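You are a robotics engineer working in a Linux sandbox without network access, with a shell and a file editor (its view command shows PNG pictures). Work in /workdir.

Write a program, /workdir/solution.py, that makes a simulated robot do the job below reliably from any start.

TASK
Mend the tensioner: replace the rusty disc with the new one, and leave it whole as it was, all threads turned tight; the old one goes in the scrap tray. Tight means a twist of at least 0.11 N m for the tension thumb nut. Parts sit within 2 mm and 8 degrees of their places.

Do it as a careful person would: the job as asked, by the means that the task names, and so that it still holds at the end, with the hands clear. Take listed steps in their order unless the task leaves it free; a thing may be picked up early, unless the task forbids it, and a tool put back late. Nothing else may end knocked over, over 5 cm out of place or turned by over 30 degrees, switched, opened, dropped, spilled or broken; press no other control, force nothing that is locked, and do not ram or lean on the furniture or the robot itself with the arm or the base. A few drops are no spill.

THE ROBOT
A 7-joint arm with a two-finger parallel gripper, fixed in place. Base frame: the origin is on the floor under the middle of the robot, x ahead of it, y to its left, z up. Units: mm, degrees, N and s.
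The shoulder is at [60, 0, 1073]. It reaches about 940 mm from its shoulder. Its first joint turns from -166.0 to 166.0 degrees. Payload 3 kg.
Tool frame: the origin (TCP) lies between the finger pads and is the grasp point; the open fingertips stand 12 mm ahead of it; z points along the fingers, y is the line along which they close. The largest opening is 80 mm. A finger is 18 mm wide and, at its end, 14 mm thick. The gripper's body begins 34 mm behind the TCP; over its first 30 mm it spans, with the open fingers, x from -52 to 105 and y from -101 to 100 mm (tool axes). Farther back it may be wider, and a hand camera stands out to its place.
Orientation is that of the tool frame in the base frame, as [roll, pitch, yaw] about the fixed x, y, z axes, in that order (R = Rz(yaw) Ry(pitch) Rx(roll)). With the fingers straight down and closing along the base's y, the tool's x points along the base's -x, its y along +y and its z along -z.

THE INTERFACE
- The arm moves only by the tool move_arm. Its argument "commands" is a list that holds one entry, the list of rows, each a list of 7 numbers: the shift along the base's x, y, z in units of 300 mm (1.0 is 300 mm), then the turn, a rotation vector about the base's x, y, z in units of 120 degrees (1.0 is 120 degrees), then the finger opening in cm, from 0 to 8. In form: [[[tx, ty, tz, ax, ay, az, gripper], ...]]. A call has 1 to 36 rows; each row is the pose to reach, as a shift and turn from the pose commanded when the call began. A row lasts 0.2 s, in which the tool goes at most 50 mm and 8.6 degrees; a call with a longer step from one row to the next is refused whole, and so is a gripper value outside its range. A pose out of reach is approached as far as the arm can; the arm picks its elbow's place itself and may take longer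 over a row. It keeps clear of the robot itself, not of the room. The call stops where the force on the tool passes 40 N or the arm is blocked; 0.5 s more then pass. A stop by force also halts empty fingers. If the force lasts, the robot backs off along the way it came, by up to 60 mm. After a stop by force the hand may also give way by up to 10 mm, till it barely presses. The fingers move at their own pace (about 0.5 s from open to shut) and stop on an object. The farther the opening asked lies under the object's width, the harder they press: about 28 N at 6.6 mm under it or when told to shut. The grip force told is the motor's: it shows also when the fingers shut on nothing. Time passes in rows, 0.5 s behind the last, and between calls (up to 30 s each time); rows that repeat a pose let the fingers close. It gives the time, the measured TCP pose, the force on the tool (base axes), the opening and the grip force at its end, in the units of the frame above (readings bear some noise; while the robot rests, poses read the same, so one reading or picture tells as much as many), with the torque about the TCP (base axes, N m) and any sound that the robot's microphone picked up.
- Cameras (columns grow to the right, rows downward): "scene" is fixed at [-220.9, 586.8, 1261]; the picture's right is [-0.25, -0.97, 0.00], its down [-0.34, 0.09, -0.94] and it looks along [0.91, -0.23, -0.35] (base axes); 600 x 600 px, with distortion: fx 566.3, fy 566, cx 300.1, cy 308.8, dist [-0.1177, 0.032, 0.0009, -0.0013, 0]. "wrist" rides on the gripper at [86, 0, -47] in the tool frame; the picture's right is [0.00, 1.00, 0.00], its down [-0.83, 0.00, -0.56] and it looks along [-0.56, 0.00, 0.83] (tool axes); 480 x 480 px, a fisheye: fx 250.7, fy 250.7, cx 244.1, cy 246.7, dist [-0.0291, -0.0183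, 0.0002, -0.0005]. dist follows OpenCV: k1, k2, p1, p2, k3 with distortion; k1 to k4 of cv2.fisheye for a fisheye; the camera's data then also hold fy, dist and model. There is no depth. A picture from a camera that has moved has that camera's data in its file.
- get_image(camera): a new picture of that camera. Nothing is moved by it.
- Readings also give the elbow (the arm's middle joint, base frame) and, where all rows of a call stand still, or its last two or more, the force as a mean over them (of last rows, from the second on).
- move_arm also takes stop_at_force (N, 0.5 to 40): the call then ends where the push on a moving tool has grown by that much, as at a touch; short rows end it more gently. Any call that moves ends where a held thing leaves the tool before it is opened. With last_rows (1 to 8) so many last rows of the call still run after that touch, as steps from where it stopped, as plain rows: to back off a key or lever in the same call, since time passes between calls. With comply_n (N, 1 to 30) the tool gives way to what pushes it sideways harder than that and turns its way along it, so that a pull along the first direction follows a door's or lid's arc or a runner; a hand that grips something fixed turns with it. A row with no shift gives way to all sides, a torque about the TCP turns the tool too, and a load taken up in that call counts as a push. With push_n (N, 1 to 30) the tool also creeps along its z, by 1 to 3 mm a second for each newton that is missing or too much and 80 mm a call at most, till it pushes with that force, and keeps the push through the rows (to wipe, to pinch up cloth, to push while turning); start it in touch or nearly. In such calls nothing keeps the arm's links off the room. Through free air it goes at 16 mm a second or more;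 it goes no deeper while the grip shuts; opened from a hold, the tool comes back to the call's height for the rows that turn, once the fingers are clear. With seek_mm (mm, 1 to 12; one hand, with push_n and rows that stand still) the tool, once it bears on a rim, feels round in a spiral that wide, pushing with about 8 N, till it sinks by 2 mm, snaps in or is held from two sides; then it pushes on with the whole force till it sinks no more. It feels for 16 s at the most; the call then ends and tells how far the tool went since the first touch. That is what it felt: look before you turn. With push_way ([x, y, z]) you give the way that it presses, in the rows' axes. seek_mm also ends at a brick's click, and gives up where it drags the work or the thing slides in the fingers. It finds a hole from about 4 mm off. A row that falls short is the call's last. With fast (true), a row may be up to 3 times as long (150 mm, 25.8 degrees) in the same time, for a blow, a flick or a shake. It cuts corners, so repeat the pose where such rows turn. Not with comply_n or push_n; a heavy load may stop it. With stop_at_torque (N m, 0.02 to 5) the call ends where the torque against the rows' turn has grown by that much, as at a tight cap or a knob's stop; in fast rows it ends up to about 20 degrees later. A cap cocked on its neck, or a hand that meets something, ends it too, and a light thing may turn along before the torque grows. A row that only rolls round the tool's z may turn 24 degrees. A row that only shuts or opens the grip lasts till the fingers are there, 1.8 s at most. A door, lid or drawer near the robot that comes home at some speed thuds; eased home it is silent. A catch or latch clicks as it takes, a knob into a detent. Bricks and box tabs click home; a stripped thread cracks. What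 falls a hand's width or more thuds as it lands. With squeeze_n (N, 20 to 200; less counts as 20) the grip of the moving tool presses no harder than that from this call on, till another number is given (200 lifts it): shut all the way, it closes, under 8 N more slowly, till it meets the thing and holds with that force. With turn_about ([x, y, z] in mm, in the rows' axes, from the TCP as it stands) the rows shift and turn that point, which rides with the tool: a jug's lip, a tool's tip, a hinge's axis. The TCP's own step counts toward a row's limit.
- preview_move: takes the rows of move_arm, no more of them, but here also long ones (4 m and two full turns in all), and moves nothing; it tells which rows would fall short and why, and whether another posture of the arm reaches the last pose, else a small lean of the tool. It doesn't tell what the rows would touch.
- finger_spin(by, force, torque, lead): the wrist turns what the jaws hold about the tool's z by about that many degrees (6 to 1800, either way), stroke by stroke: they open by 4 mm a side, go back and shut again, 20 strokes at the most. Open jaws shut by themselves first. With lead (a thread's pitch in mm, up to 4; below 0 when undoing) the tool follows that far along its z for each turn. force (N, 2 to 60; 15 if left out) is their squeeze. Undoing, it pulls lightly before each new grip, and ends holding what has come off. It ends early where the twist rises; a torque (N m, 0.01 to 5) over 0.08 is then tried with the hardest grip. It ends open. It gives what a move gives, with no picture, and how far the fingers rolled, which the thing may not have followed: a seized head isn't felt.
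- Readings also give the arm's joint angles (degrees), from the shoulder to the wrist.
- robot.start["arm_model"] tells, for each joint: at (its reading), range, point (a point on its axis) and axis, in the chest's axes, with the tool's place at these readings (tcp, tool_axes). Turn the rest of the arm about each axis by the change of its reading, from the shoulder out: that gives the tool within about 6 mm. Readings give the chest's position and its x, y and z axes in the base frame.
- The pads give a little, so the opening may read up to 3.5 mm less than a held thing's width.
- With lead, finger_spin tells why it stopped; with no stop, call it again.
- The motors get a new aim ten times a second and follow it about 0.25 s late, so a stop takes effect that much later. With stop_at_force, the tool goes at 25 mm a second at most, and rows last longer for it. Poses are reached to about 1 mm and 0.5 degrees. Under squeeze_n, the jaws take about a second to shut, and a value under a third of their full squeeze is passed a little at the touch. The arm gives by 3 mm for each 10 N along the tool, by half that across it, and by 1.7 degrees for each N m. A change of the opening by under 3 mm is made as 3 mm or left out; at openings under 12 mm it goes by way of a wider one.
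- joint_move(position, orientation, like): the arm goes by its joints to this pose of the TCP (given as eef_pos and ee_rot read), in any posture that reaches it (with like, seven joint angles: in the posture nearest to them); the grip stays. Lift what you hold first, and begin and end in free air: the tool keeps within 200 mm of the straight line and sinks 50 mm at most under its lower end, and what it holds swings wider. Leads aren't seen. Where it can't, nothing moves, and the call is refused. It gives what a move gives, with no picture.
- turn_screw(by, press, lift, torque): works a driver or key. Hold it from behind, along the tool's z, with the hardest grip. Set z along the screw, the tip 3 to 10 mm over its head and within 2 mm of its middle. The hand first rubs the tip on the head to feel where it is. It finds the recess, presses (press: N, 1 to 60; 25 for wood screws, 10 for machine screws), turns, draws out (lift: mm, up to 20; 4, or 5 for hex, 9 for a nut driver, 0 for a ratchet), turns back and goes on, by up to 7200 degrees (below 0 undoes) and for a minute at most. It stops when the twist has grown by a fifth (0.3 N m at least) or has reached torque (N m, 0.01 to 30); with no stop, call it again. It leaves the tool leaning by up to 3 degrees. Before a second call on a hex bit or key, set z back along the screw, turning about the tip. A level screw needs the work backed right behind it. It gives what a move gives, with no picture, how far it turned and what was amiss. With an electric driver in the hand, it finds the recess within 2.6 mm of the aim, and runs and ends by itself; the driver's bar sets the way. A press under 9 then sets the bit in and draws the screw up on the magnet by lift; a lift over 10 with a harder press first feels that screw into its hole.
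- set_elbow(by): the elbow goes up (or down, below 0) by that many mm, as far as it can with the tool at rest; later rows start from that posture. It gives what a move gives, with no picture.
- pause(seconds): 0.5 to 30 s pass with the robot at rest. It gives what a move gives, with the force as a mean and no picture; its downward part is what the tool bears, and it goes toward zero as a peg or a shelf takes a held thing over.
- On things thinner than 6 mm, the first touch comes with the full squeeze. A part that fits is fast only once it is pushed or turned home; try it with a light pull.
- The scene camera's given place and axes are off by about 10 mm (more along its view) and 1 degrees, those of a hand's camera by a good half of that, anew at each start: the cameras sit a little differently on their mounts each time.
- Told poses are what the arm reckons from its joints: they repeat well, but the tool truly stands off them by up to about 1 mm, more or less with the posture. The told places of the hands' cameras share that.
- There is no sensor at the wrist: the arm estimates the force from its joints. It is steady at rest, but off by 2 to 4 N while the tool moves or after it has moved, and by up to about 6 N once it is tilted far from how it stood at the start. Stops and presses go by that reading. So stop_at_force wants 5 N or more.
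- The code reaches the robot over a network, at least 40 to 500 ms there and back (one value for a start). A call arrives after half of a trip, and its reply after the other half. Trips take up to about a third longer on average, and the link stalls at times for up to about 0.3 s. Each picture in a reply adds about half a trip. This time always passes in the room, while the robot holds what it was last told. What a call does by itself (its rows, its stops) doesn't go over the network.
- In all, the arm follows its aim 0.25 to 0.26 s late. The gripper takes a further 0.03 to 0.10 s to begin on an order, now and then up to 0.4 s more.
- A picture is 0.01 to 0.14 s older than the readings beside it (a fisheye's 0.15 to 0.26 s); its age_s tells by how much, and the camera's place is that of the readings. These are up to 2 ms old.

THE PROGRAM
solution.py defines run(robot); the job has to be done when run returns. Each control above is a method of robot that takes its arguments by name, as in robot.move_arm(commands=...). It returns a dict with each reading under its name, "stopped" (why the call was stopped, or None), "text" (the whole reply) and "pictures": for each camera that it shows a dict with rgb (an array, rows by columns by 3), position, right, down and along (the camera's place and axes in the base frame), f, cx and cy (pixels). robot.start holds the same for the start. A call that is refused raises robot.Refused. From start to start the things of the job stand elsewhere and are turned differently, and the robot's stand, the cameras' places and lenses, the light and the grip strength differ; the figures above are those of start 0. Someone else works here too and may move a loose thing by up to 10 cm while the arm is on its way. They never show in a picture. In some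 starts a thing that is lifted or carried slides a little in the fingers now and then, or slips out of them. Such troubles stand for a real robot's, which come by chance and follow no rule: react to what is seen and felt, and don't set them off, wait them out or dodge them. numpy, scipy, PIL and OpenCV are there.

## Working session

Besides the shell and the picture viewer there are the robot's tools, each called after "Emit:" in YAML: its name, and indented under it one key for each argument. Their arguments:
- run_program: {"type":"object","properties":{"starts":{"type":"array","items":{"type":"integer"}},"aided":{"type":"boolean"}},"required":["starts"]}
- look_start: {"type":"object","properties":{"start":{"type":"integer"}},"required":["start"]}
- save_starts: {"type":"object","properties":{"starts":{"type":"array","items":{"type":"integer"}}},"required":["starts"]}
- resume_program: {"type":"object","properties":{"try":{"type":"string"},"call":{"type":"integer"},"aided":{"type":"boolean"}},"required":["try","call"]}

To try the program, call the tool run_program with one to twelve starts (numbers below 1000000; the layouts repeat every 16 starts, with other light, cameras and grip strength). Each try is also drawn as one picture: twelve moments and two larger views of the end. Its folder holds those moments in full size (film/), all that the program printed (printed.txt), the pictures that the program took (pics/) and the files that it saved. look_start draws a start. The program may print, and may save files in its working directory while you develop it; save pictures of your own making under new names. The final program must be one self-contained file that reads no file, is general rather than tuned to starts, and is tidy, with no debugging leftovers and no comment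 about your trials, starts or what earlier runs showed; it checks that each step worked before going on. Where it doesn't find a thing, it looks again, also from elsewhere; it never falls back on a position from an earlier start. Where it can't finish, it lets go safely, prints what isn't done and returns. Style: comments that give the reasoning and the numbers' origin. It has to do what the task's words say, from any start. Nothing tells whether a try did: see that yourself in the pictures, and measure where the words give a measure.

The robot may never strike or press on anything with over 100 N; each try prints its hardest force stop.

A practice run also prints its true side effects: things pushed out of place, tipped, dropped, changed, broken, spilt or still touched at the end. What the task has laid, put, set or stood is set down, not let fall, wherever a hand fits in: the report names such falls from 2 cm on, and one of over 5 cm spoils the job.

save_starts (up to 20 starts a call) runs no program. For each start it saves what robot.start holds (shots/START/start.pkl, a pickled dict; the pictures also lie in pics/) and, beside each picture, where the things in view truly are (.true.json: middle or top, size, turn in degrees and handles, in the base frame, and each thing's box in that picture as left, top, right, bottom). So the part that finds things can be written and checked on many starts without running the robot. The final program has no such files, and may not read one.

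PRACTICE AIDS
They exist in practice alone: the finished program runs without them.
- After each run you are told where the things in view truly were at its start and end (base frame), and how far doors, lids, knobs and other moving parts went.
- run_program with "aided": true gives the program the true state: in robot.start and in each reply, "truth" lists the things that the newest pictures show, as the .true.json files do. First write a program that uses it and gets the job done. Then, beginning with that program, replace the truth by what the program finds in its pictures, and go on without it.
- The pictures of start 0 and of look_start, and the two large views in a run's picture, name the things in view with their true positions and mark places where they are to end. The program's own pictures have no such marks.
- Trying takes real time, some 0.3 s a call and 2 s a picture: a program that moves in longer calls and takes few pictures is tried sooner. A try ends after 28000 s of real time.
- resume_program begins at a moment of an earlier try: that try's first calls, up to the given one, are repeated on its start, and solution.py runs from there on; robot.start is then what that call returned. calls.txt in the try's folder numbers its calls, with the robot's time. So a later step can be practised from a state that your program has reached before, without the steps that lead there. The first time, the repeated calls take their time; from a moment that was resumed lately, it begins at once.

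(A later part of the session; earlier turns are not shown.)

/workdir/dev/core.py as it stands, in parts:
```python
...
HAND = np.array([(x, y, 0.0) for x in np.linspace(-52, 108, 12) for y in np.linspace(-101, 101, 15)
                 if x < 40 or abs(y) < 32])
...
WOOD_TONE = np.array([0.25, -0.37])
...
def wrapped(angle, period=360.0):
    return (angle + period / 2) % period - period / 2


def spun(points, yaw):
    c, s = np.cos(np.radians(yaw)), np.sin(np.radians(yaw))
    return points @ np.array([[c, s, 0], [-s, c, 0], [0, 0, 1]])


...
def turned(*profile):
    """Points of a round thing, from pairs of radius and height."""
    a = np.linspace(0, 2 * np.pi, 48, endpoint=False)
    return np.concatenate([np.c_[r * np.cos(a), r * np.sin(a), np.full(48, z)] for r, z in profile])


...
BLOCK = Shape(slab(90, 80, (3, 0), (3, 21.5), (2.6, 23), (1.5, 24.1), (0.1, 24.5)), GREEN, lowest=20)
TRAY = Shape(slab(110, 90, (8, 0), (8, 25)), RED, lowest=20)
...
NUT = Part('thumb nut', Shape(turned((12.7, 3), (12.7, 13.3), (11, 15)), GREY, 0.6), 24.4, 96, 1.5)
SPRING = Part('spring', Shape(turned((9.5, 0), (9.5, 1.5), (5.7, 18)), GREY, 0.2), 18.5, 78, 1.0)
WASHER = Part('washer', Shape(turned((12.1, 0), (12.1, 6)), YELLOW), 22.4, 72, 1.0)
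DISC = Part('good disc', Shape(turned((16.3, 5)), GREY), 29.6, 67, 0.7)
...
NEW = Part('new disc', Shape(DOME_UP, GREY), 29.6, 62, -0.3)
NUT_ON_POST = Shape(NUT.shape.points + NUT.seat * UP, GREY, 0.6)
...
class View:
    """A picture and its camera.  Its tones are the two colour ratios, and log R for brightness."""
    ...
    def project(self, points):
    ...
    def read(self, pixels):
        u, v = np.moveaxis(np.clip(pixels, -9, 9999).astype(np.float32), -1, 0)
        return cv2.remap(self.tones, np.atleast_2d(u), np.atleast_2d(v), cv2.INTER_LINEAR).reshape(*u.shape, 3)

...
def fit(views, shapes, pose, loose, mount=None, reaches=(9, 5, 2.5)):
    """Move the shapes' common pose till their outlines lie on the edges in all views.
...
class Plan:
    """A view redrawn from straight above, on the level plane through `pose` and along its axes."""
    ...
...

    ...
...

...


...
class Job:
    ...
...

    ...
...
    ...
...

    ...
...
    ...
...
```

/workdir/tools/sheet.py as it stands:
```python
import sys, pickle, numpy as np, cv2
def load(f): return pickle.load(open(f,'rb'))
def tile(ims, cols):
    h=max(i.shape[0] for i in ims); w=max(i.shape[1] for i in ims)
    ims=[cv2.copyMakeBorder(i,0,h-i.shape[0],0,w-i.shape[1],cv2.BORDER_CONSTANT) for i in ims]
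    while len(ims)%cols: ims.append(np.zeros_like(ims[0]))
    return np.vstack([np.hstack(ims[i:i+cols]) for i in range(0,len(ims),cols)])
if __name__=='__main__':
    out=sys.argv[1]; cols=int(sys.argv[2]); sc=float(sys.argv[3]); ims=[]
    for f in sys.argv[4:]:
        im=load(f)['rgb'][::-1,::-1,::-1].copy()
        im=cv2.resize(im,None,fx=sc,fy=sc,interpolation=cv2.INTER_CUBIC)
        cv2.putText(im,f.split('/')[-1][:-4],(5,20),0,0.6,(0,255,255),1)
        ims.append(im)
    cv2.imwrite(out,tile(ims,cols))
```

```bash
        return cv2.morphologyEx(mask.astype(np.uint8), operation, kernel) > 0

    def patches(self, colour, least, most):
        """Patches of a colour and area, as (pose of the box around it, share of wood in its surroundings)."""
        mask = self.morphed(self.having(colour), cv2.MORPH_OPEN, 6)     # drops the fringes between other colours
        count, labels, stats, _ = cv2.connectedComponentsWithStats(mask.astype(np.uint8))
        found = []
        for label in range(1, count):
            if least < stats[label, cv2.CC_STAT_AREA] * self.cell ** 2 < most:
                patch = labels == label
                middle, sides, yaw = cv2.minAreaRect(self.points[patch][:, :2].astype(np.float32))
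                around = self.morphed(patch, cv2.MORPH_DILATE, 50) & ~patch
                pose = np.r_[middle, self.pose[2], yaw + 90 * (sides[1] > sides[0])]
                found.append((pose, self.having(WOOD)[around].mean()))
        return found

    def gaps(self, mask):
        """Distance to the mask, below zero inside it."""
        return (distance_transform_edt(~mask) - distance_transform_edt(mask)) * self.cell

    def value(self, layer, points):
        cells = (spun(points - self.pose[:3], -self.pose[3])[..., :2] + self.half) / self.cell
        cells = np.clip(np.round(cells).astype(int), 0, len(layer) - 1)
        return layer[cells[..., 1], cells[..., 0]]

    def bare(self):
        """Plain bench.  The pegboard is wooden, too, but 0.1 deeper in colour."""
        tones = cv2.GaussianBlur(self.tones, (0, 0), 4 / self.cell)
        return self.having(WOOD) & (tones @ [0.5, -0.87] < 0.055)

    def tall(self, tray):
        """What the hand's body must stay away from: the post, and big things on the bench but block and tray."""
        _, labels, stats, _ = cv2.connectedComponentsWithStats(self.having(WOOD).astype(np.uint8))
        wood = (labels == 1 + stats[1:, cv2.CC_STAT_AREA].argmax()).astype(np.uint8)
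        bench = cv2.fillConvexPoly(0 * wood, cv2.convexHull(cv2.findNonZero(wood)), 1) > 0
        low = self.having(WOOD) | (self.having(GREEN) & (apart(self.points, self.pose) < 90))
        if tray is not None:
            low |= self.having(RED) & (apart(self.points, tray) < 100)
        return self.morphed(bench & ~low, cv2.MORPH_OPEN, 50) | (apart(self.points, self.pose) < 17)


def find_box(view, shape, around, half=440):
    """Poses of the things in view that have the colour and size of the block or the tray, likeliest first."""
    top = shape.points[:, 2].max()
    plan = Plan(view, np.r_[around[:2], around[2] + top, 0], half, 3.0)
    area = np.prod(np.ptp(shape.points[:, :2], axis=0))
    patches = sorted(plan.patches(shape.colour, 0.4 * area, 3.5 * area), key=lambda patch: -patch[1])
    # The leaflet's drawings of the block have white paper around them, not wood.
    return [pose - np.r_[top * UP, 0] for pose, wood in patches if wood > 0.2]


def fit_box(view, shape, rough, mount=None):
    """Fit a box either way round, as its rough outline doesn't tell the long side from the short one."""
    fits = [fit([view], [shape], rough + [0, 0, 0, turn], [1, 1, 0, 1], mount, (14, 7, 4, 2.5)) for turn in (0, 90)]
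    return max(fits, key=lambda result: result[2])


def shows_hollow(view, pose):
    """Whether a disc lies hollow side up: hub and rim then make rings (0.65 and more, the dome under 0.3)."""
    rings = turned(*[(radius, 4) for radius in np.arange(5.5, 13, 0.5)]).reshape(-1, 48, 3)
    brightness = view.read(view.project(rings + pose[:3]))[..., 2]
    return np.median(np.abs(np.diff(brightness, 2, axis=0)).sum(0)) > 0.45


# ---------------------------------------------------------------- moving

def pointing_down(yaw):
    """At yaw 0 the tool's x, the camera's side, lies along the base's x."""
    return Rotation.from_euler('xz', [180, yaw], degrees=True)


def reach_at(height):
    """Radius that the TCP reaches, fingers down: the wrist, 207 above and 88 behind it, reaches 719."""
    return 88 + np.sqrt(719 ** 2 - (height + 207 - SHOULDER[2]) ** 2) - 6


def within_reach(point):
    shrink = min(1, reach_at(point[2]) / apart(point, SHOULDER))
    return np.r_[SHOULDER[:2] + shrink * (point - SHOULDER)[:2], point[2]]


class Arm:
    """Moves to absolute poses, and notices when a held part is gone."""

    def __init__(self, robot):
        self.robot = robot
        self.wrist_range = robot.start['arm_model']['range'][6]
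        self.opening = robot.start['gripper_width']
        self.held = None
        self.note(robot.start)

    def note(self, reply, trust=1.0):
        """Take in a reply.  Rows count from the commanded pose, which isn't told, so track it as `aim`."""
        self.reply = reply
        self.position = np.array(reply['eef_pos'], float)
        self.yaw = reply['ee_rot'][2]
        self.width = reply['gripper_width']
        facing = Rotation.from_euler('xyz', reply['ee_rot'], degrees=True)
        if trust == 1:
            self.aim, self.facing = self.position, facing
        else:
            self.aim = self.aim + trust * (self.position - self.aim)
            self.facing = Rotation.from_rotvec(trust * (facing * self.facing.inv()).as_rotvec()) * self.facing
        if self.held and self.width < self.opening + 1.5:
            self.held = None
            raise Slipped

    def send(self, rows, **options):
        rows = [[*map(float, row), self.opening / 10] for row in rows]
        return self.robot.move_arm(commands=[rows], **options)

    def turn_to(self, yaw):
        """The turn to this yaw that the last joint has room for."""
        turn = wrapped(yaw - self.yaw)
        joint = self.reply['joint angles'][6] - turn
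        low, high = self.wrist_range
        return turn + 360 * (joint > high) - 360 * (joint < low)

    def move(self, *way, yaw=None, step=35.0, guarded=False):
        """Go through the points of `way`, fingers down, turning to `yaw`.  Tells whether something stopped it."""
        points = [self.aim]
        for target in way:
            count = int(np.ceil(np.linalg.norm(target - points[-1]) / step))
            # The arm lags by a row, so a repeated row keeps it from cutting the corner.
            points += list(np.linspace(points[-1], target, count + 1)[1:]) + [target] * (not guarded)
        yaw_now = self.yaw if yaw is None else yaw - self.turn_to(yaw)
        turn = 0 if yaw is None else yaw - yaw_now
        count = max(len(points) - 1, int(np.ceil(abs(turn) / 7)), 1)
        shares = np.arange(1, count + 1) / count
        stations = np.stack([np.interp(shares, np.linspace(0, 1, len(points)), c) for c in np.transpose(points)], -1)
        # A call takes 36 rows, and its rotation vectors must stay under half a turn.
        for rows in np.array_split(np.arange(count), max(np.ceil(count / 36), np.ceil(abs(turn) / 172))):
            facings = [pointing_down(yaw_now + turn * share) for share in shares[rows]]
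            turns = [(facing * self.facing.inv()).as_rotvec(degrees=True) for facing in facings]
            reply = self.send(np.c_[(stations[rows] - self.aim) / 300, np.array(turns) / 120],
                              **({'stop_at_force': TOUCH} if guarded else {}))
            self.aim, self.facing = stations[rows[-1]], facings[-1]
            self.note(reply, 1.0 if reply['stopped'] else 0.2)
            if reply['stopped']:
                return True
        return False

    def go(self, *way, **options):
        """A move through free air."""
        if self.move(*way, **options) and self.move(way[-1] if way else self.aim, **options):
            raise Stuck(f"the arm can't get through ({self.reply['stopped']})")

    def open(self, opening):
        self.held, self.opening = None, min(opening, 80)
        # Any squeeze_n makes the jaws close gently; this one is above their full force.
        self.note(self.send(np.zeros((3, 6)), squeeze_n=60), 0.0)

    def squeeze_for(self, part):
        """7 mm under the width gives the full force, yet the jaws can't clamp the post if the part slips out."""
        return max(part.width - 7, 12.2)

    def grip(self, part):
        """Close on a part; tells whether the width is the part's."""
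        self.open(self.squeeze_for(part))
        if abs(self.width - part.width) < 1.8:
            self.held = part
        return self.held is part

    def seek(self):
        """Feel round for a hole and push home."""
        self.note(self.send(np.zeros((3, 6)), push_n=5, seek_mm=4))

    def spin(self, by, **options):
        """Turn the nut; returns how far the fingers rolled."""
        self.held = None
        self.note(self.robot.finger_spin(by=by, lead=PITCH * np.sign(by), **options))
        self.opening = self.width
        return abs(self.reply['fingers rolled'])

    def picture(self):
        return self.robot.get_image(camera='wrist')['pictures']['wrist']


# ---------------------------------------------------------------- the job

class Job:
    def __init__(self, robot):
        self.robot = robot
        self.arm = Arm(robot)
        self.wood, self.mount = WOOD_TONE, np.zeros(6)
        self.block = self.tray = None   # poses; the block's z is the bench's
        self.yaw = None                 # the hand's: square to the block, the camera towards the robot
        self.plan = self.to_clutter = self.to_tall = None
        self.lies = {}                  # where each part that is off the post was last seen
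        self.nut_foot = NUT.seat
        self.hang = FINGERTIP           # from the TCP down to the held part's foot

    def steps(self):
        yield 'find the tensioner', self.find_tensioner
        yield 'find the new disc and the scrap tray', self.find_supplies
        for part in NUT, SPRING, WASHER, DISC:
            yield f'take off the {part.name}', lambda part=part: self.bring(part, self.set_aside)
        yield 'lay the rusty disc in the scrap tray', self.scrap
        for part in NEW, DISC, WASHER, SPRING:
            yield f'fit the {part.name}', lambda part=part: self.bring(part, self.thread_on)
        yield 'screw the thumb nut on tight', self.screw_on

    # -- looking

    def look(self):
        return View(self.arm.picture(), self.wood, self.mount)

    def over(self, spot, height):
        return np.r_[spot[:2], self.block[2] + height]

    def ahead(self, along, left):
        """A shift in the hand's working directions: away from the robot, and to its left."""
        return spun(np.array([-along, -left, 0.0]), self.yaw)

    def rise(self, height):
        self.arm.go(np.r_[self.arm.aim[:2], max(height, self.arm.aim[2])])

    def look_down_on(self, spot, yaw):
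        """A picture from above everything.  The camera leans forward, so the hand stands 60 mm short."""
        height = (BENCH if self.block is None else self.block[2]) + SURVEY
        self.rise(height)
        self.arm.go(within_reach(np.r_[spot[:2], height] + spun(np.array([60.0, 0, 0]), yaw)), yaw=yaw)
        return self.look()

    def sight_block(self):
        """Find the block roughly: where the first pictures suggest, else all along the arm's reach."""
        views = [View(picture) for picture in self.robot.start['pictures'].values()]
        floor_plan = np.r_[SHOULDER[:2], BENCH]
        spots = [pose for view in views for pose in find_box(view, BLOCK, floor_plan, 900)
                 if 300 < apart(pose, SHOULDER) < 900]
        spots += [floor_plan + spun(np.array([650.0, 0, 0]), bearing) for bearing in (0, 35, 70, 100, -35, -70)]
        for spot in spots:
            yaw = 180 + np.degrees(np.arctan2(*(spot[:3] - SHOULDER)[1::-1]))
            view = self.look_down_on(spot, yaw)
            for rough in find_box(view, BLOCK, np.r_[spot[:2], BENCH]):
                pose, mount, match = fit_box(view, BLOCK, rough, self.mount)
                if match > 0.5:
                    self.block, self.mount = pose, mount
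                    bearing = 180 + np.degrees(np.arctan2(*(pose[:3] - SHOULDER)[1::-1]))
                    self.yaw = bearing + wrapped(pose[3] - bearing, 90)
                    around = view.read(view.project(turned((70, 0), (85, 0), (100, 0)) + pose[:3]))[:, :2]
                    wood = around[np.linalg.norm(around, axis=1) < 0.2]
                    self.wood = self.wood + (np.median(wood, axis=0) if len(wood) else 0)
                    return View(view.camera, self.wood)
        raise Stuck('no tensioner in sight')

    def find_tensioner(self):
        """Calibrate the camera on block and nut: turns about the post fix its axis, shifts the camera's aim."""
        for _ in range(TRIES):
            views = [self.sight_block()]
            for left, height, turn in ((0, 210, 0), (0, 210, 170), (0, CRUISE, 170), (0, CRUISE, 85),
                                       (0, CRUISE, -85), (70, 200, 0), (0, CRUISE, 0)):
                self.arm.go(self.over(self.block, height) + self.ahead(0, left), yaw=self.yaw + turn)
                views.append(self.look())
                self.block, self.mount, match = fit(views, [BLOCK], self.block, [1, 1, 0, 1], self.mount, (24, 10, 4))
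                if match < 0.3:
                    break       # the views disagree: the block has been moved
            else:
                # Pictures can't tell a high bench from a low camera, but a touch can.
                self.block[2] = self.touch_nut() - NUT_TOP
                self.block, self.mount, match = fit(views, [BLOCK, NUT_ON_POST], self.block, [1, 1, 0, 1],
                                                    self.mount, (6, 4, 2.5))
                if match > 0.5 and abs(self.block[2] - BENCH) < 10:
                    return
            self.block[2], self.mount = BENCH, np.zeros(6)
        raise Stuck("the pictures don't agree on the tensioner's place")

    def touch_nut(self):
        """The height of the nut's top, felt with the shut fingertips."""
        self.arm.open(0)
        self.arm.go(self.over(self.block, NUT_TOP + FINGERTIP + 12))
        self.arm.move(self.over(self.block, NUT_TOP + FINGERTIP - 12), step=1.5, guarded=True)
        top = self.arm.position[2] - FINGERTIP
        self.rise(self.block[2] + CRUISE)
        self.arm.open(NUT.width + 15)
        return top

    def refit(self, view, shape, pose):
        """The block's or the tray's pose in a new view: near the last one, or wherever else it shows."""
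        if pose is not None:
            near, _, match = fit([view], [shape], pose, [1, 1, 0, 1])
            if match > 0.6:
                return near
        for rough in find_box(view, shape, self.block):
            found, _, match = fit_box(view, shape, rough)
            if match > 0.5:
                return found
        return None

    def survey(self):
        """Map the bench afresh."""
        for along, left in (0, 0), (0, 150), (0, -150):
            view = self.look_down_on(self.block[:3] + self.ahead(along, left), self.yaw)
            block, tray = self.refit(view, BLOCK, self.block), self.refit(view, TRAY, self.tray)
            if block is not None and tray is not None:
                self.block, self.tray = block, tray
                self.plan = Plan(view, block)
                self.to_clutter = self.plan.gaps(~self.plan.bare())
                self.to_tall = self.plan.gaps(self.plan.tall(tray))
                self.arm.go(within_reach(self.over(block, SURVEY)), self.over(block, CRUISE))
                return view
        raise Stuck('the tensioner or the scrap tray is out of sight')

    def find_supplies(self):
        """Nothing is taken apart before the spare has been seen."""
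        self.survey()
        self.lies[NEW] = self.block[:3]
        self.locate(NEW)

    def hover_over_post(self):
        """Come to rest right over the post.  The block stands loose, so its place is taken anew each time."""
        for _ in range(TRIES):
            self.travel(self.block, CRUISE)
            block = self.refit(self.look(), BLOCK, self.block)
            if block is None or apart(block, self.block) > 10:
                self.survey()
                continue
            self.block = block
            if apart(block, self.arm.position) < 4:
                return
        raise Stuck("the tensioner's place can't be fixed")

    def inspect(self, part, spot):
        """Look at a spot from two heights; returns the foot of the part if it lies there."""
        if apart(spot, SHOULDER) > reach_at(self.block[2] + FINGERTIP):
            return None
        yaw, _ = self.roomiest_yaw(spot)
        self.travel(spot, CRUISE, yaw)
        views = [self.look()]
        pose, _, match = fit(views, [part.shape], np.r_[spot[:3], 0], [1, 1, 0, 0], reaches=(12, 6, 3))
        if match < 0.4:
            return None
        self.arm.go(pose[:3] + 65 * UP)
        views.append(self.look())
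        pose, _, _ = fit(views, [part.shape], pose, [1, 1, 1, 0], reaches=(14, 7, 4, 2.5))
        # Two views give the height to 1 mm, enough to tell what the part rests on.
        levels = self.block[2] + (np.array([TRAY_FLOOR]) if self.in_tray(pose) else LEVELS)
        level = levels[np.abs(levels - pose[2]).argmin()]
        if abs(level - pose[2]) < 4:
            pose[2] = level
        pose, _, match = fit(views[1:], [part.shape], pose, [1, 1, 0, 0], reaches=(6, 2.5))
        if match < 0.65:
            return None
        if part in (DISC, NEW) and shows_hollow(views[1], pose) != (part is DISC):
            return None
        return pose[:3]

    def suspects(self, part):
        """Where the part may be: its last place, then like patches in views from high up, nearest first."""
        last = self.lies[part]
        if apart(last, self.block) > 25:
            yield last
        for along, left in (0, 0), (0, 150), (0, -150), (130, 0), (0, 300):
            view = self.look_down_on(last + self.ahead(along, left), self.yaw)
            plan = Plan(view, self.block + np.r_[8 * UP, 0], cell=1.5)
            taken = [self.block] + [spot for other, spot in self.lies.items() if other is not part]
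            spots = [pose for pose, _ in plan.patches(part.shape.colour, 100, 1600)
                     if min(apart(pose, other) for other in taken) > 20]
            for spot in sorted(spots, key=lambda spot: apart(spot, last)):
                spot, _, match = fit([view], [part.shape], spot, [1, 1, 0, 0], reaches=(5, 3, 2))
                if match > 0.6:
                    self.arm.go(within_reach(self.over(self.block, SURVEY)), self.over(self.block, CRUISE))
                    yield spot[:3]
                    self.travel(self.block, CRUISE)

    def locate(self, part):
        """Find a part that is off the post, and end with the hand above it."""
        for spot in self.suspects(part):
            foot = self.inspect(part, spot)
            if foot is not None:
                self.lies[part] = foot
                return foot
        raise Stuck(f"the {part.name} isn't to be found, right side up and within reach")

    # -- planning

    def room(self, spots, yaw):
        """The least gap between the hand's body and anything tall, with the TCP at these spots."""
        return self.plan.value(self.to_tall, spots[..., None, :3] + spun(HAND, yaw)).min(-1)

    def in_tray(self, points, margin=0.0):
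        local = spun(points[..., :3] - self.tray[:3], -self.tray[3])
        return np.all(np.abs(local[..., :2]) < TRAY_INSIDE / 2 - margin, axis=-1)

    def yaws(self):
        return self.yaw + np.arange(-90, 166, 15.0)

    def roomiest_yaw(self, spot):
        """The yaw that leaves the hand enough room at a spot with the least turn, and that room."""
        yaw = max(self.yaws(), key=lambda yaw: min(self.room(spot, yaw), 15) - 0.02 * abs(yaw - self.yaw))
        return yaw, self.room(spot, yaw)

    def free_spot(self):
        """Bare bench near the tensioner, with room for the open fingers (37 mm) and the hand above them."""
        spots = self.plan.points[::4, ::4].reshape(-1, 3)
        spots = spots[(apart(spots, self.block) < 330) & (apart(spots, SHOULDER) < reach_at(self.block[2]) - 10)]
        gap = self.plan.value(self.to_clutter, spots)
        for other in self.lies.values():
            gap = np.minimum(gap, apart(spots, other) - 10)
        gap = np.minimum(gap, self.room(spots, self.yaw) + 25)
        best = np.argmax(10 * np.minimum(gap, 50) - apart(spots, self.block))
        if gap[best] < 30:
            raise Stuck('no free place on the bench')
        return self.over(spots[best], 0)

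    def tray_spot(self):
        """Spot and yaw with the open fingers inside the tray and the hand clear of its neighbours."""
        half = np.array([FINGER[0] / 2, RUSTY.width / 2 + 4 + FINGER[1], 0])
        fingers = half * np.array([(1, 1, 0), (1, -1, 0), (-1, 1, 0), (-1, -1, 0)])
        shifts = np.array([(x, y, TRAY_FLOOR) for x in range(-28, 29, 4) for y in range(-20, 21, 4)], float)
        spots = placed(shifts, self.tray)
        choices = []
        for yaw in self.yaws():
            fits = self.in_tray(spots[:, None] + spun(fingers, yaw), 6).all(1)
            fits &= apart(spots, SHOULDER) < reach_at(self.block[2] + FINGERTIP)
            score = np.minimum(self.room(spots, yaw), 25) - 0.15 * apart(spots, self.tray) - 0.02 * abs(yaw - self.yaw)
            choices += [(score[i], i, yaw) for i in np.flatnonzero(fits)]
        if not choices:
            raise Stuck('the scrap tray is out of reach')
        _, best, yaw = max(choices)
        return spots[best], yaw

    # -- handling

    def travel(self, spot, height, yaw=None):
        """Up, across and down.  The hand turns only over the post, where its sweep is known to be free."""
        yaw = self.yaw if yaw is None else yaw
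        way = [self.over(self.arm.aim, CRUISE)] if self.arm.aim[2] < self.block[2] + CRUISE - 5 else []
        if abs(wrapped(yaw - self.arm.yaw)) > 10:
            if way or apart(self.arm.aim, self.block) > 5:
                self.arm.go(*way, self.over(self.block, CRUISE))
            self.arm.go(self.over(self.block, CRUISE), yaw=yaw)
            way = []
        way += [self.over(spot, CRUISE)] + [self.over(spot, height)] * (height != CRUISE)
        self.arm.go(*way, yaw=yaw)

    def bring(self, part, deliver, yaw=None):
        """Take a part from wherever it is and deliver it, starting over if it gets away."""
        for _ in range(2 * TRIES):
            try:
                held = self.pick_up(part) if part in self.lies else self.take_off(part, yaw)
                if held and deliver(part):
                    return
            except Slipped:
                print(f'The {part.name} slipped out of the fingers.')
                if apart(self.arm.position, self.block) < 15:
                    self.lies.pop(part, None)       # most likely it is back on the post
                else:
                    self.lies[part] = self.over(self.arm.position, 0)
        raise Stuck(f"the {part.name} won't go where it should")

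    def close_on(self, part, foot, bite):
        """From above the part, lower the open fingers around it and grip."""
        self.arm.move(foot + (FINGERTIP + bite) * UP, step=4, guarded=True)
        self.hang = self.arm.position[2] - foot[2]
        if self.hang < FINGERTIP + bite + 2 and self.arm.grip(part):
            return True
        self.arm.open(part.width + 15)
        return False

    def take_off(self, part, yaw=None):
        """Lift a part off the post."""
        self.hover_over_post()
        self.arm.open(part.width + 15)
        if yaw is not None:
            self.travel(self.block, CRUISE, yaw)
        for higher in 0, 0.8:       # too deep a grip takes the wider part below
            foot = self.over(self.block, self.nut_foot if part is NUT else part.seat)
            if self.close_on(part, foot, part.bite + higher):
                break
            self.arm.go(foot + (FINGERTIP + 10) * UP)
        else:
            self.rise(self.block[2] + CRUISE)
            self.lies[part] = self.block[:3]        # not on the post, so it has fallen beside it
            return False
        if part is NUT:
            self.unscrew()
        self.arm.go(self.over(self.arm.aim, CRUISE), step=10)
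        return True

    def pick_up(self, part):
        """Pick a part up from the bench, the tray or its peg."""
        self.rise(self.block[2] + 65)
        self.arm.open(part.width + 15)
        foot = self.locate(part)
        # On a peg's collar, the fingertips can reach below the part for a safer hold.
        bite = -3.0 if foot[2] - self.block[2] == LEVELS[2] else 0.7
        self.arm.go(foot + (FINGERTIP + 22) * UP)
        if not self.close_on(part, foot, bite):
            return False
        self.arm.go(self.arm.aim + 15 * UP, step=5)     # slowly, till it is off any peg
        del self.lies[part]
        return True

    def set_down(self, part, spot):
        """From above a spot, lower the part till it bears and let go; tells whether it got there."""
        rest = spot + max(self.hang, FINGERTIP) * UP
        self.arm.go(rest + 28 * UP)
        self.arm.move(rest + 9 * UP, step=5, guarded=True)
        if not self.arm.reply['stopped']:
            self.arm.move(rest - 4 * UP, step=2, guarded=True)
        # A part that has slid in the fingers bears a few mm early; any earlier, something is in the way.
        if self.arm.position[2] > rest[2] + 9:
            self.rise(self.block[2] + CRUISE)
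            return False
        self.arm.open(self.arm.width + 8)
        self.lies[part] = spot
        self.arm.go(self.arm.aim + 50 * UP, step=12)
        return True

    def set_aside(self, part):
        for _ in range(TRIES):
            spot = self.free_spot()
            self.travel(spot, 90)
            view = self.look()
            ground = view.read(view.project(turned((8, 0), (16, 0), (24, 0)) + spot))[:, :2]
            if np.mean(np.linalg.norm(ground, axis=1) < 0.2) > 0.9 and self.set_down(part, spot):
                self.locate(part)
                return True
            self.survey()
        raise Stuck(f'no place to set the {part.name} down')

    def scrap(self):
        self.hover_over_post()
        self.survey()
        self.bring(RUSTY, self.lay_in_tray, self.tray_spot()[1])

    def lay_in_tray(self, part):
        for _ in range(TRIES):
            spot, yaw = self.tray_spot()
            self.travel(spot, 125, yaw)
            tray = self.refit(self.look(), TRAY, self.tray)
            if tray is not None and apart(tray, self.tray) < 5 and self.set_down(part, spot):
                return self.in_tray(self.locate(part), part.width / 2 - 3)
            self.travel(self.block, CRUISE)
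            self.survey()
        raise Stuck(f"the {part.name} can't be laid in the tray")

    def thread_on(self, part):
        """Lower a part over the post to its seat, or the nut to the start of the thread, and let go."""
        seat = THREAD_START if part is NUT else part.seat
        # A part that has slid in the fingers bears early, but one that rests on the post's tip earlier still.
        slack = 2.5 if part is NUT else 6.0
        for _ in range(2):
            self.hover_over_post()
            home = self.over(self.block, seat + self.hang)
            self.arm.go(self.over(self.block, POST_TIP + self.hang + 7))
            self.arm.move(home - 1.5 * UP, step=1.7, guarded=True)
            if self.arm.position[2] > home[2] + slack:
                self.arm.seek()
            if self.arm.position[2] < home[2] + slack + 1:
                self.arm.open(self.arm.width + 12)
                if part is not NUT:
                    self.arm.go(self.over(self.arm.aim, CRUISE), step=12)
                return True
            self.arm.go(self.over(self.arm.aim, CRUISE), step=10)
        self.set_aside(part)        # it sits askew in the fingers: grip it anew
        return False

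    # -- the thread

    def follow_nut(self, rolled):
        """Between runs of strokes, put the open hand back on the post's axis, level with the nut."""
        self.nut_foot = np.clip(self.nut_foot + rolled / 360 * PITCH, NUT.seat, THREAD_START)
        self.arm.go(self.over(self.block, self.nut_foot + FINGERTIP + NUT.bite), step=3)

    def unscrew(self):
        """Spin the nut off and end holding it.  It has six turns; if it takes more, the fingers are slipping."""
        for run in range(8):
            rolled = self.arm.spin(-720, force=20 if run < 4 else 45)
            if self.arm.width < NUT.width + 2:
                self.nut_foot = THREAD_START
                if not self.arm.grip(NUT):
                    self.arm.open(NUT.width + 15)
                    raise Slipped
                self.hang = self.arm.position[2] - self.block[2] - THREAD_START
                return
            self.follow_nut(rolled)
        raise Stuck("the thumb nut won't come off")

    def twist_borne(self):
        """Twist the nut a little further; the torque that goes as the jaws open is what the thread bore."""
        if not self.arm.grip(NUT):
            self.arm.open(NUT.width + 12)
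            return 0.0
        self.arm.move(yaw=self.arm.yaw - 4)
        loaded = self.arm.reply['ft_torque'][2]
        self.arm.open(NUT.width + 12)
        return loaded - self.arm.reply['ft_torque'][2]

    def tighten(self):
        """Run the nut down till it bears 0.16 N m: the 0.11 asked, and the reading's noise."""
        for _ in range(8):
            self.follow_nut(-self.arm.spin(720, force=20, torque=0.2))
            if self.spin_stopped and any(self.twist_borne() > 0.16 for _ in range(3)):
                return True
        return False

    def screw_on(self):
        for _ in range(TRIES):
            self.bring(NUT, self.thread_on)
            self.nut_foot = THREAD_START
            self.follow_nut(0)
            tight = self.tighten()
            self.rise(self.block[2] + CRUISE)
            self.hover_over_post()
            # Back at its old height, the nut is square on its thread, with every part seated under it.
            top = self.touch_nut() - self.block[2]
            if tight and abs(top - NUT_TOP) < 1.5:
                return
            self.nut_foot = np.clip(top - NUT_TOP + NUT.seat, NUT.seat, THREAD_START)
        raise Stuck("the thumb nut won't seat tight")

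    def withdraw(self):
        """Set down whatever is held, and take the hand clear."""
        try:
            if self.arm.held:
                self.set_aside(self.arm.held)
        except (Stuck, Slipped):
            pass
        if not self.arm.held:
            self.arm.open(max(self.arm.width, 45))
        self.arm.move(np.r_[self.arm.aim[:2], max(self.arm.aim[2], BENCH + 220)])


def run(robot):
    job = Job(robot)
    steps = list(job.steps())
    try:
        while steps:
            steps[0][1]()
            steps.pop(0)
        print('Done: the new disc is in, the nut is tight and the rusty disc lies in the tray.')
    except (Stuck, robot.Refused) as trouble:
        print(f'Stopped: {trouble}.  Not done: ' + '; '.join(name for name, _ in steps) + '.')
    job.withdraw()
E
python3 - <<'E'
s=open('/workdir/dev/core.py').read()
s=s.replace("""            self.follow_nut(-self.arm.spin(720, force=20, torque=0.2))
            if self.spin_stopped and any(self.twist_borne() > 0.16 for _ in range(3)):
""","""            rolled = self.arm.spin(720, force=20, torque=0.2)
            stopped = self.arm.reply['stopped']
            self.follow_nut(-rolled)
            if stopped and any(self.twist_borne() > 0.16 for _ in range(3)):
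""")
open('/workdir/dev/core.py','w').write(s)
E
cat > dev/t8.py <<'E'
import sys; sys.path.insert(0,'dev'); sys.path.insert(0,'tools')
from core import *
import pickle,glob,time
from sheet import tile,load
np.set_printoptions(precision=2,suppress=True,linewidth=200)
for s in range(16):
    r=load(f'shots/{s}/start.pkl'); import json
    T=None
    for f in glob.glob(f'shots/{s}/**/*.true.json',recursive=True):
        j=json.load(open(f)); j=j if isinstance(j,list) else j.get('things',j)
        for t in j:
            if t['name']=='tensioner block': T=np.array(t['centre'])
    t=time.time()
    print(s,T,[(k,[int(apart(p,T)) for p in find_box(View(p),BLOCK,np.r_[SHOULDER[:2],BENCH],900) if 300<apart(p,SHOULDER)<900]) for k,p in r['pictures'].items()],round(time.time()-t,1))
E
export OMP_NUM_THREADS=1 OPENBLAS_NUM_THREADS=1; python3 dev/t8.py
```

```text
Traceback (most recent call last):
  File "/workdir/dev/t8.py", line 14, in <module>
    print(s,T,[(k,[int(apart(p,T)) for p in find_box(View(p),BLOCK,np.r_[SHOULDER[:2],BENCH],900) if 300<apart(p,SHOULDER)<900]) for k,p in r['pictures'].items()],round(time.time()-t,1))
                       ~~~~~^^^^^
  File "/workdir/dev/core.py", line 70, in apart
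    return np.linalg.norm(a[..., :2] - b[..., :2], axis=-1)
                                       ~^^^^^^^^^
TypeError: 'NoneType' object is not subscriptable
```

```bash
cd /workdir; find shots/3 | head; head -c 600 $(find shots/3 -name '*scene.true.json' | head -1)
```

```text
shots/3
shots/3/start.pkl
shots/3/pics
shots/3/pics/000_wrist.true.json
shots/3/pics/000_scene.png
shots/3/pics/000_wrist.json
shots/3/pics/000_scene.json
shots/3/pics/000_scene.true.json
shots/3/pics/000_wrist.png
{"time_s": 0.0, "things": [{"name": "disc", "centre": [426.0, 528.0, 842.0], "size": [30.0, 32.0, 5.0], "yaw": -45.0, "tilt": 180, "foot_top_z": [840.0, 845.0], "box": [318, 260, 329, 270]}, {"name": "disc", "centre": [541.0, 470.0, 889.0], "size": [30.0, 32.0, 5.0], "yaw": -45.0, "tilt": 0, "foot_top_z": [887.0, 892.0], "box": [308, 277, 323, 285]}, {"name": "release washer", "centre": [541.0, 470.0, 895.0], "size": [23.0, 23.0, 6.0], "yaw": -45.0, "tilt": 0, "foot_top_z": [892.0, 898.0], "box": [309, 275, 321, 283]}, {"name": "beehive spring", "centre": [541.0, 470.0, 907.0], "size": [19.0, 
```

```bash
cd /workdir; sed -i "s/if t\['name'\]=='tensioner block': T=np.array(t\['centre'\])/if t['name'] in('tensioner block','tension thumb nut'): T=np.array(t['centre'])/; s/    T=None/    T=np.array([611,541,0.])/" dev/t8.py; export OMP_NUM_THREADS=1 OPENBLAS_NUM_THREADS=1; python3 dev/t8.py
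cat > dev/t9.py <<'E'
import sys; sys.path.insert(0,'dev'); sys.path.insert(0,'tools')
from core import *
import pickle,glob,time
from sheet import tile,load
np.set_printoptions(precision=2,suppress=True,linewidth=200)
DIRS=sorted(glob.glob('runs/014_start*'))+['runs/013_start3','runs/013_start8','runs/013_start10']
cal=load('dev/cal.pkl'); ims=[]
for d in DIRS:
    t=time.time()
    j=Job.__new__(Job); j.wood=WOOD_TONE; j.mount=np.zeros(6); j.lies={}; j.tray=None; j.yaw=225.
    P=lambda n:load(f'{d}/{n}.pkl')
    v=View(P('s0')); x=cal[d]
    rough=find_box(v,BLOCK,np.r_[x[6:8],820]); pose,mount,m=fit_box(v,BLOCK,rough[0],j.mount)
    out=[len(rough),(pose-x[6:10])[:2],round(m,2)]
    around=v.read(v.project(turned((70,0),(85,0),(100,0))+pose[:3]))[:,:2]; j.wood=j.wood+np.median(around[np.linalg.norm(around,axis=1)<.2],0)
    views=[View(v.camera,j.wood)]; ms=[]
    for n in ['c0','c5','c4','c3','c2','s1','c1']:
        views.append(View(P(n),j.wood,mount)); pose,mount,m=fit(views,[BLOCK],pose,[1,1,0,1],mount,(24,10,4)); ms.append(m)
    pose,mount,m=fit(views,[BLOCK,NUT_ON_POST],pose,[1,1,0,1],mount,(6,4,2.5)); j.block,j.mount=pose,mount
    out+=[round(min(ms),2),round(m,2),(pose-x[6:10])[:2],mount-x[:6]]
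    v=View(P('s0'),j.wood,mount); j.tray=j.refit(v,TRAY,None); tr=[q for q in v.camera['truth'] if q['name']=='scrap tray'][0]
    out+=['tray',j.tray[:2]-tr['top'][:2],round(wrapped(j.tray[3]-tr['yaw'],180),1),round(fit([v],[TRAY],j.tray,[1,1,0,1])[2],2)]
    j.plan=Plan(v,pose); j.to_clutter=j.plan.gaps(~j.plan.bare()); j.to_tall=j.plan.gaps(j.plan.tall(j.tray))
    im=cv2.remap(v.camera['rgb'],*np.moveaxis(v.project(j.plan.points).astype(np.float32),-1,0),cv2.INTER_LINEAR)[...,::-1].copy()
    im[(j.to_clutter<0)]//=2; im[j.to_tall<0,2]=200
    px=lambda p:tuple(((spun(p[:3]-pose[:3],-pose[3])[:2]+440)/2).astype(int))
    j.lies[NEW]=pose[:3]+j.ahead(-40,122)
    for part in NUT,SPRING,WASHER,DISC: j.lies[part]=j.free_spot(); cv2.circle(im,px(j.lies[part]),7,(0,255,255),1)
    s,yaw=j.tray_spot(); out+=[yaw,j.room(s,yaw).round()]
    for p in spun(HAND,yaw)+s: cv2.circle(im,px(p),1,(255,255,0),-1)
    if np.cos(np.radians(pose[3]+45))<0: im=im[::-1,::-1]
    ims.append(im[::-1][110:340,50:420])
    ms=[]
    for n in ['spring_above','disc_post','nut_post']:
        try: b,_,m=fit([View(P(n),j.wood,mount)],[BLOCK],pose,[1,1,0,1]); ms+=[(b-pose)[:2],round(m,2)]
        except FileNotFoundError: pass
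    print(d[9:],*out,'\n       ',*ms,round(time.time()-t,1))
cv2.imwrite('view/a.png',tile(ims,4))
E
python3 dev/t9.py
```

```text
0 [541. 612. 923.] [('scene', [28]), ('wrist', [29])] 1.3
1 [647. 506. 923.] [('scene', [36]), ('wrist', [32])] 0.9
2 [435. 506. 923.] [('scene', [57]), ('wrist', [19])] 0.9
3 [541. 470. 923.] [('scene', [19]), ('wrist', [])] 0.7
4 [576. 506. 874.] [('scene', [24]), ('wrist', [22])] 0.8
5 [541. 541. 874.] [('scene', [26]), ('wrist', [20])] 0.9
6 [435. 576. 874.] [('scene', [63]), ('wrist', [5])] 0.7
7 [506. 576. 874.] [('scene', [10]), ('wrist', [12])] 0.7
8 [506. 647. 923.] [('scene', [114]), ('wrist', [])] 0.9
9 [506. 435. 874.] [('scene', [6]), ('wrist', [11])] 0.8
10 [576. 435. 923.] [('scene', [53]), ('wrist', [18])] 0.7
11 [470. 612. 923.] [('scene', [18]), ('wrist', [])] 0.8
12 [576. 576. 923.] [('scene', [15]), ('wrist', [])] 0.7
13 [506. 647. 923.] [('scene', [37]), ('wrist', [20])] 0.7
14 [612. 470. 874.] [('scene', [27]), ('wrist', [9])] 0.8
15 [541. 541. 923.] [('scene', [0]), ('wrist', [])] 0.7
start1 1 [-1.94  1.7 ] 0.88 0.65 0.66 [-0.05  0.02] [ 0.37 -0.78 -0.86  0.31  0.11 -0.09] tray [-3.92  1.79] 0.6 0.91 165.0 25.0 
        [0.23 0.48] 0.8 [0.09 0.07] 0.86 [1.12 0.37] 0.82 4.1
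start11 1 [0.7  6.67] 0.88 0.68 0.67 [-0.   -0.06] [-0.09 -0.59 -0.77  0.23 -0.03  0.09] tray [-2.42 -0.84] -0.4 0.91 270.0 28.0 
        [-0.33  0.14] 0.76 [-0.23 -0.21] 0.8 [-0.42  0.09] 0.78 4.3
start12 1 [-4.01 -0.09] 0.88 0.65 0.71 [-0.01  0.04] [-0.17 -0.51 -1.05  0.22 -0.05  0.04] tray [-4.28  0.6 ] 0.1 0.92 150.0 33.0 
        [-0.26 -0.32] 0.8 [ 0.33 -0.08] 0.84 [ 0.56 -0.56] 0.82 4.1
start13 1 [9.34 6.63] 0.88 0.67 0.69 [-0.05  0.03] [ 0.18 -0.93 -0.95  0.31  0.05 -0.07] tray [-2.97  1.84] 0.1 0.94 135.0 32.0 
        [-1.06 -0.52] 0.78 [-1.33 -0.3 ] 0.8 [-1.03 -0.46] 0.78 4.1
start14 1 [-2.14 11.29] 0.88 0.62 0.59 [0.04 0.02] [-0.33 -0.52 -0.9   0.19 -0.12  0.23] tray [-4.28  0.48] 0.9 0.97 225.0 8.0 
        [-0.15  0.02] 0.78 [-0.23  0.26] 0.86 [ 0.27 -0.05] 0.76 4.0
start15 1 [0.29 6.57] 0.88 0.65 0.61 [-0.    0.05] [ 0.25 -0.85 -0.86  0.29  0.06 -0.13] tray [-4.19  0.81] -0.8 0.63 390.0 24.0 
        [-0.27  0.19] 0.76 [-0.08  0.23] 0.8 [0.66 0.62] 0.8 4.4
start2 1 [ 9.5  12.92] 0.88 0.06 0.15 [0.31 0.98] [ 0.51 40.82  8.51 -5.89  0.85 -3.4 ] tray [-13.99  -4.68] -2.6 0.92 240.0 27.0 
        [2.86 0.7 ] 0.29 [-3.48 -5.19] 0.29 [2.17 0.29] 0.31 6.3Traceback (most recent call last):
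  File "/workdir/dev/t9.py", line 28, in <module>
    for part in NUT,SPRING,WASHER,DISC: j.lies[part]=j.free_spot(); cv2.circle(im,px(j.lies[part]),7,(0,255,255),1)
                                                     ~~~~~~~~~~~^^
  File "/workdir/dev/core.py", line 656, in free_spot
    raise Stuck('no free place on the bench')
core.Stuck: no free place on the bench
```

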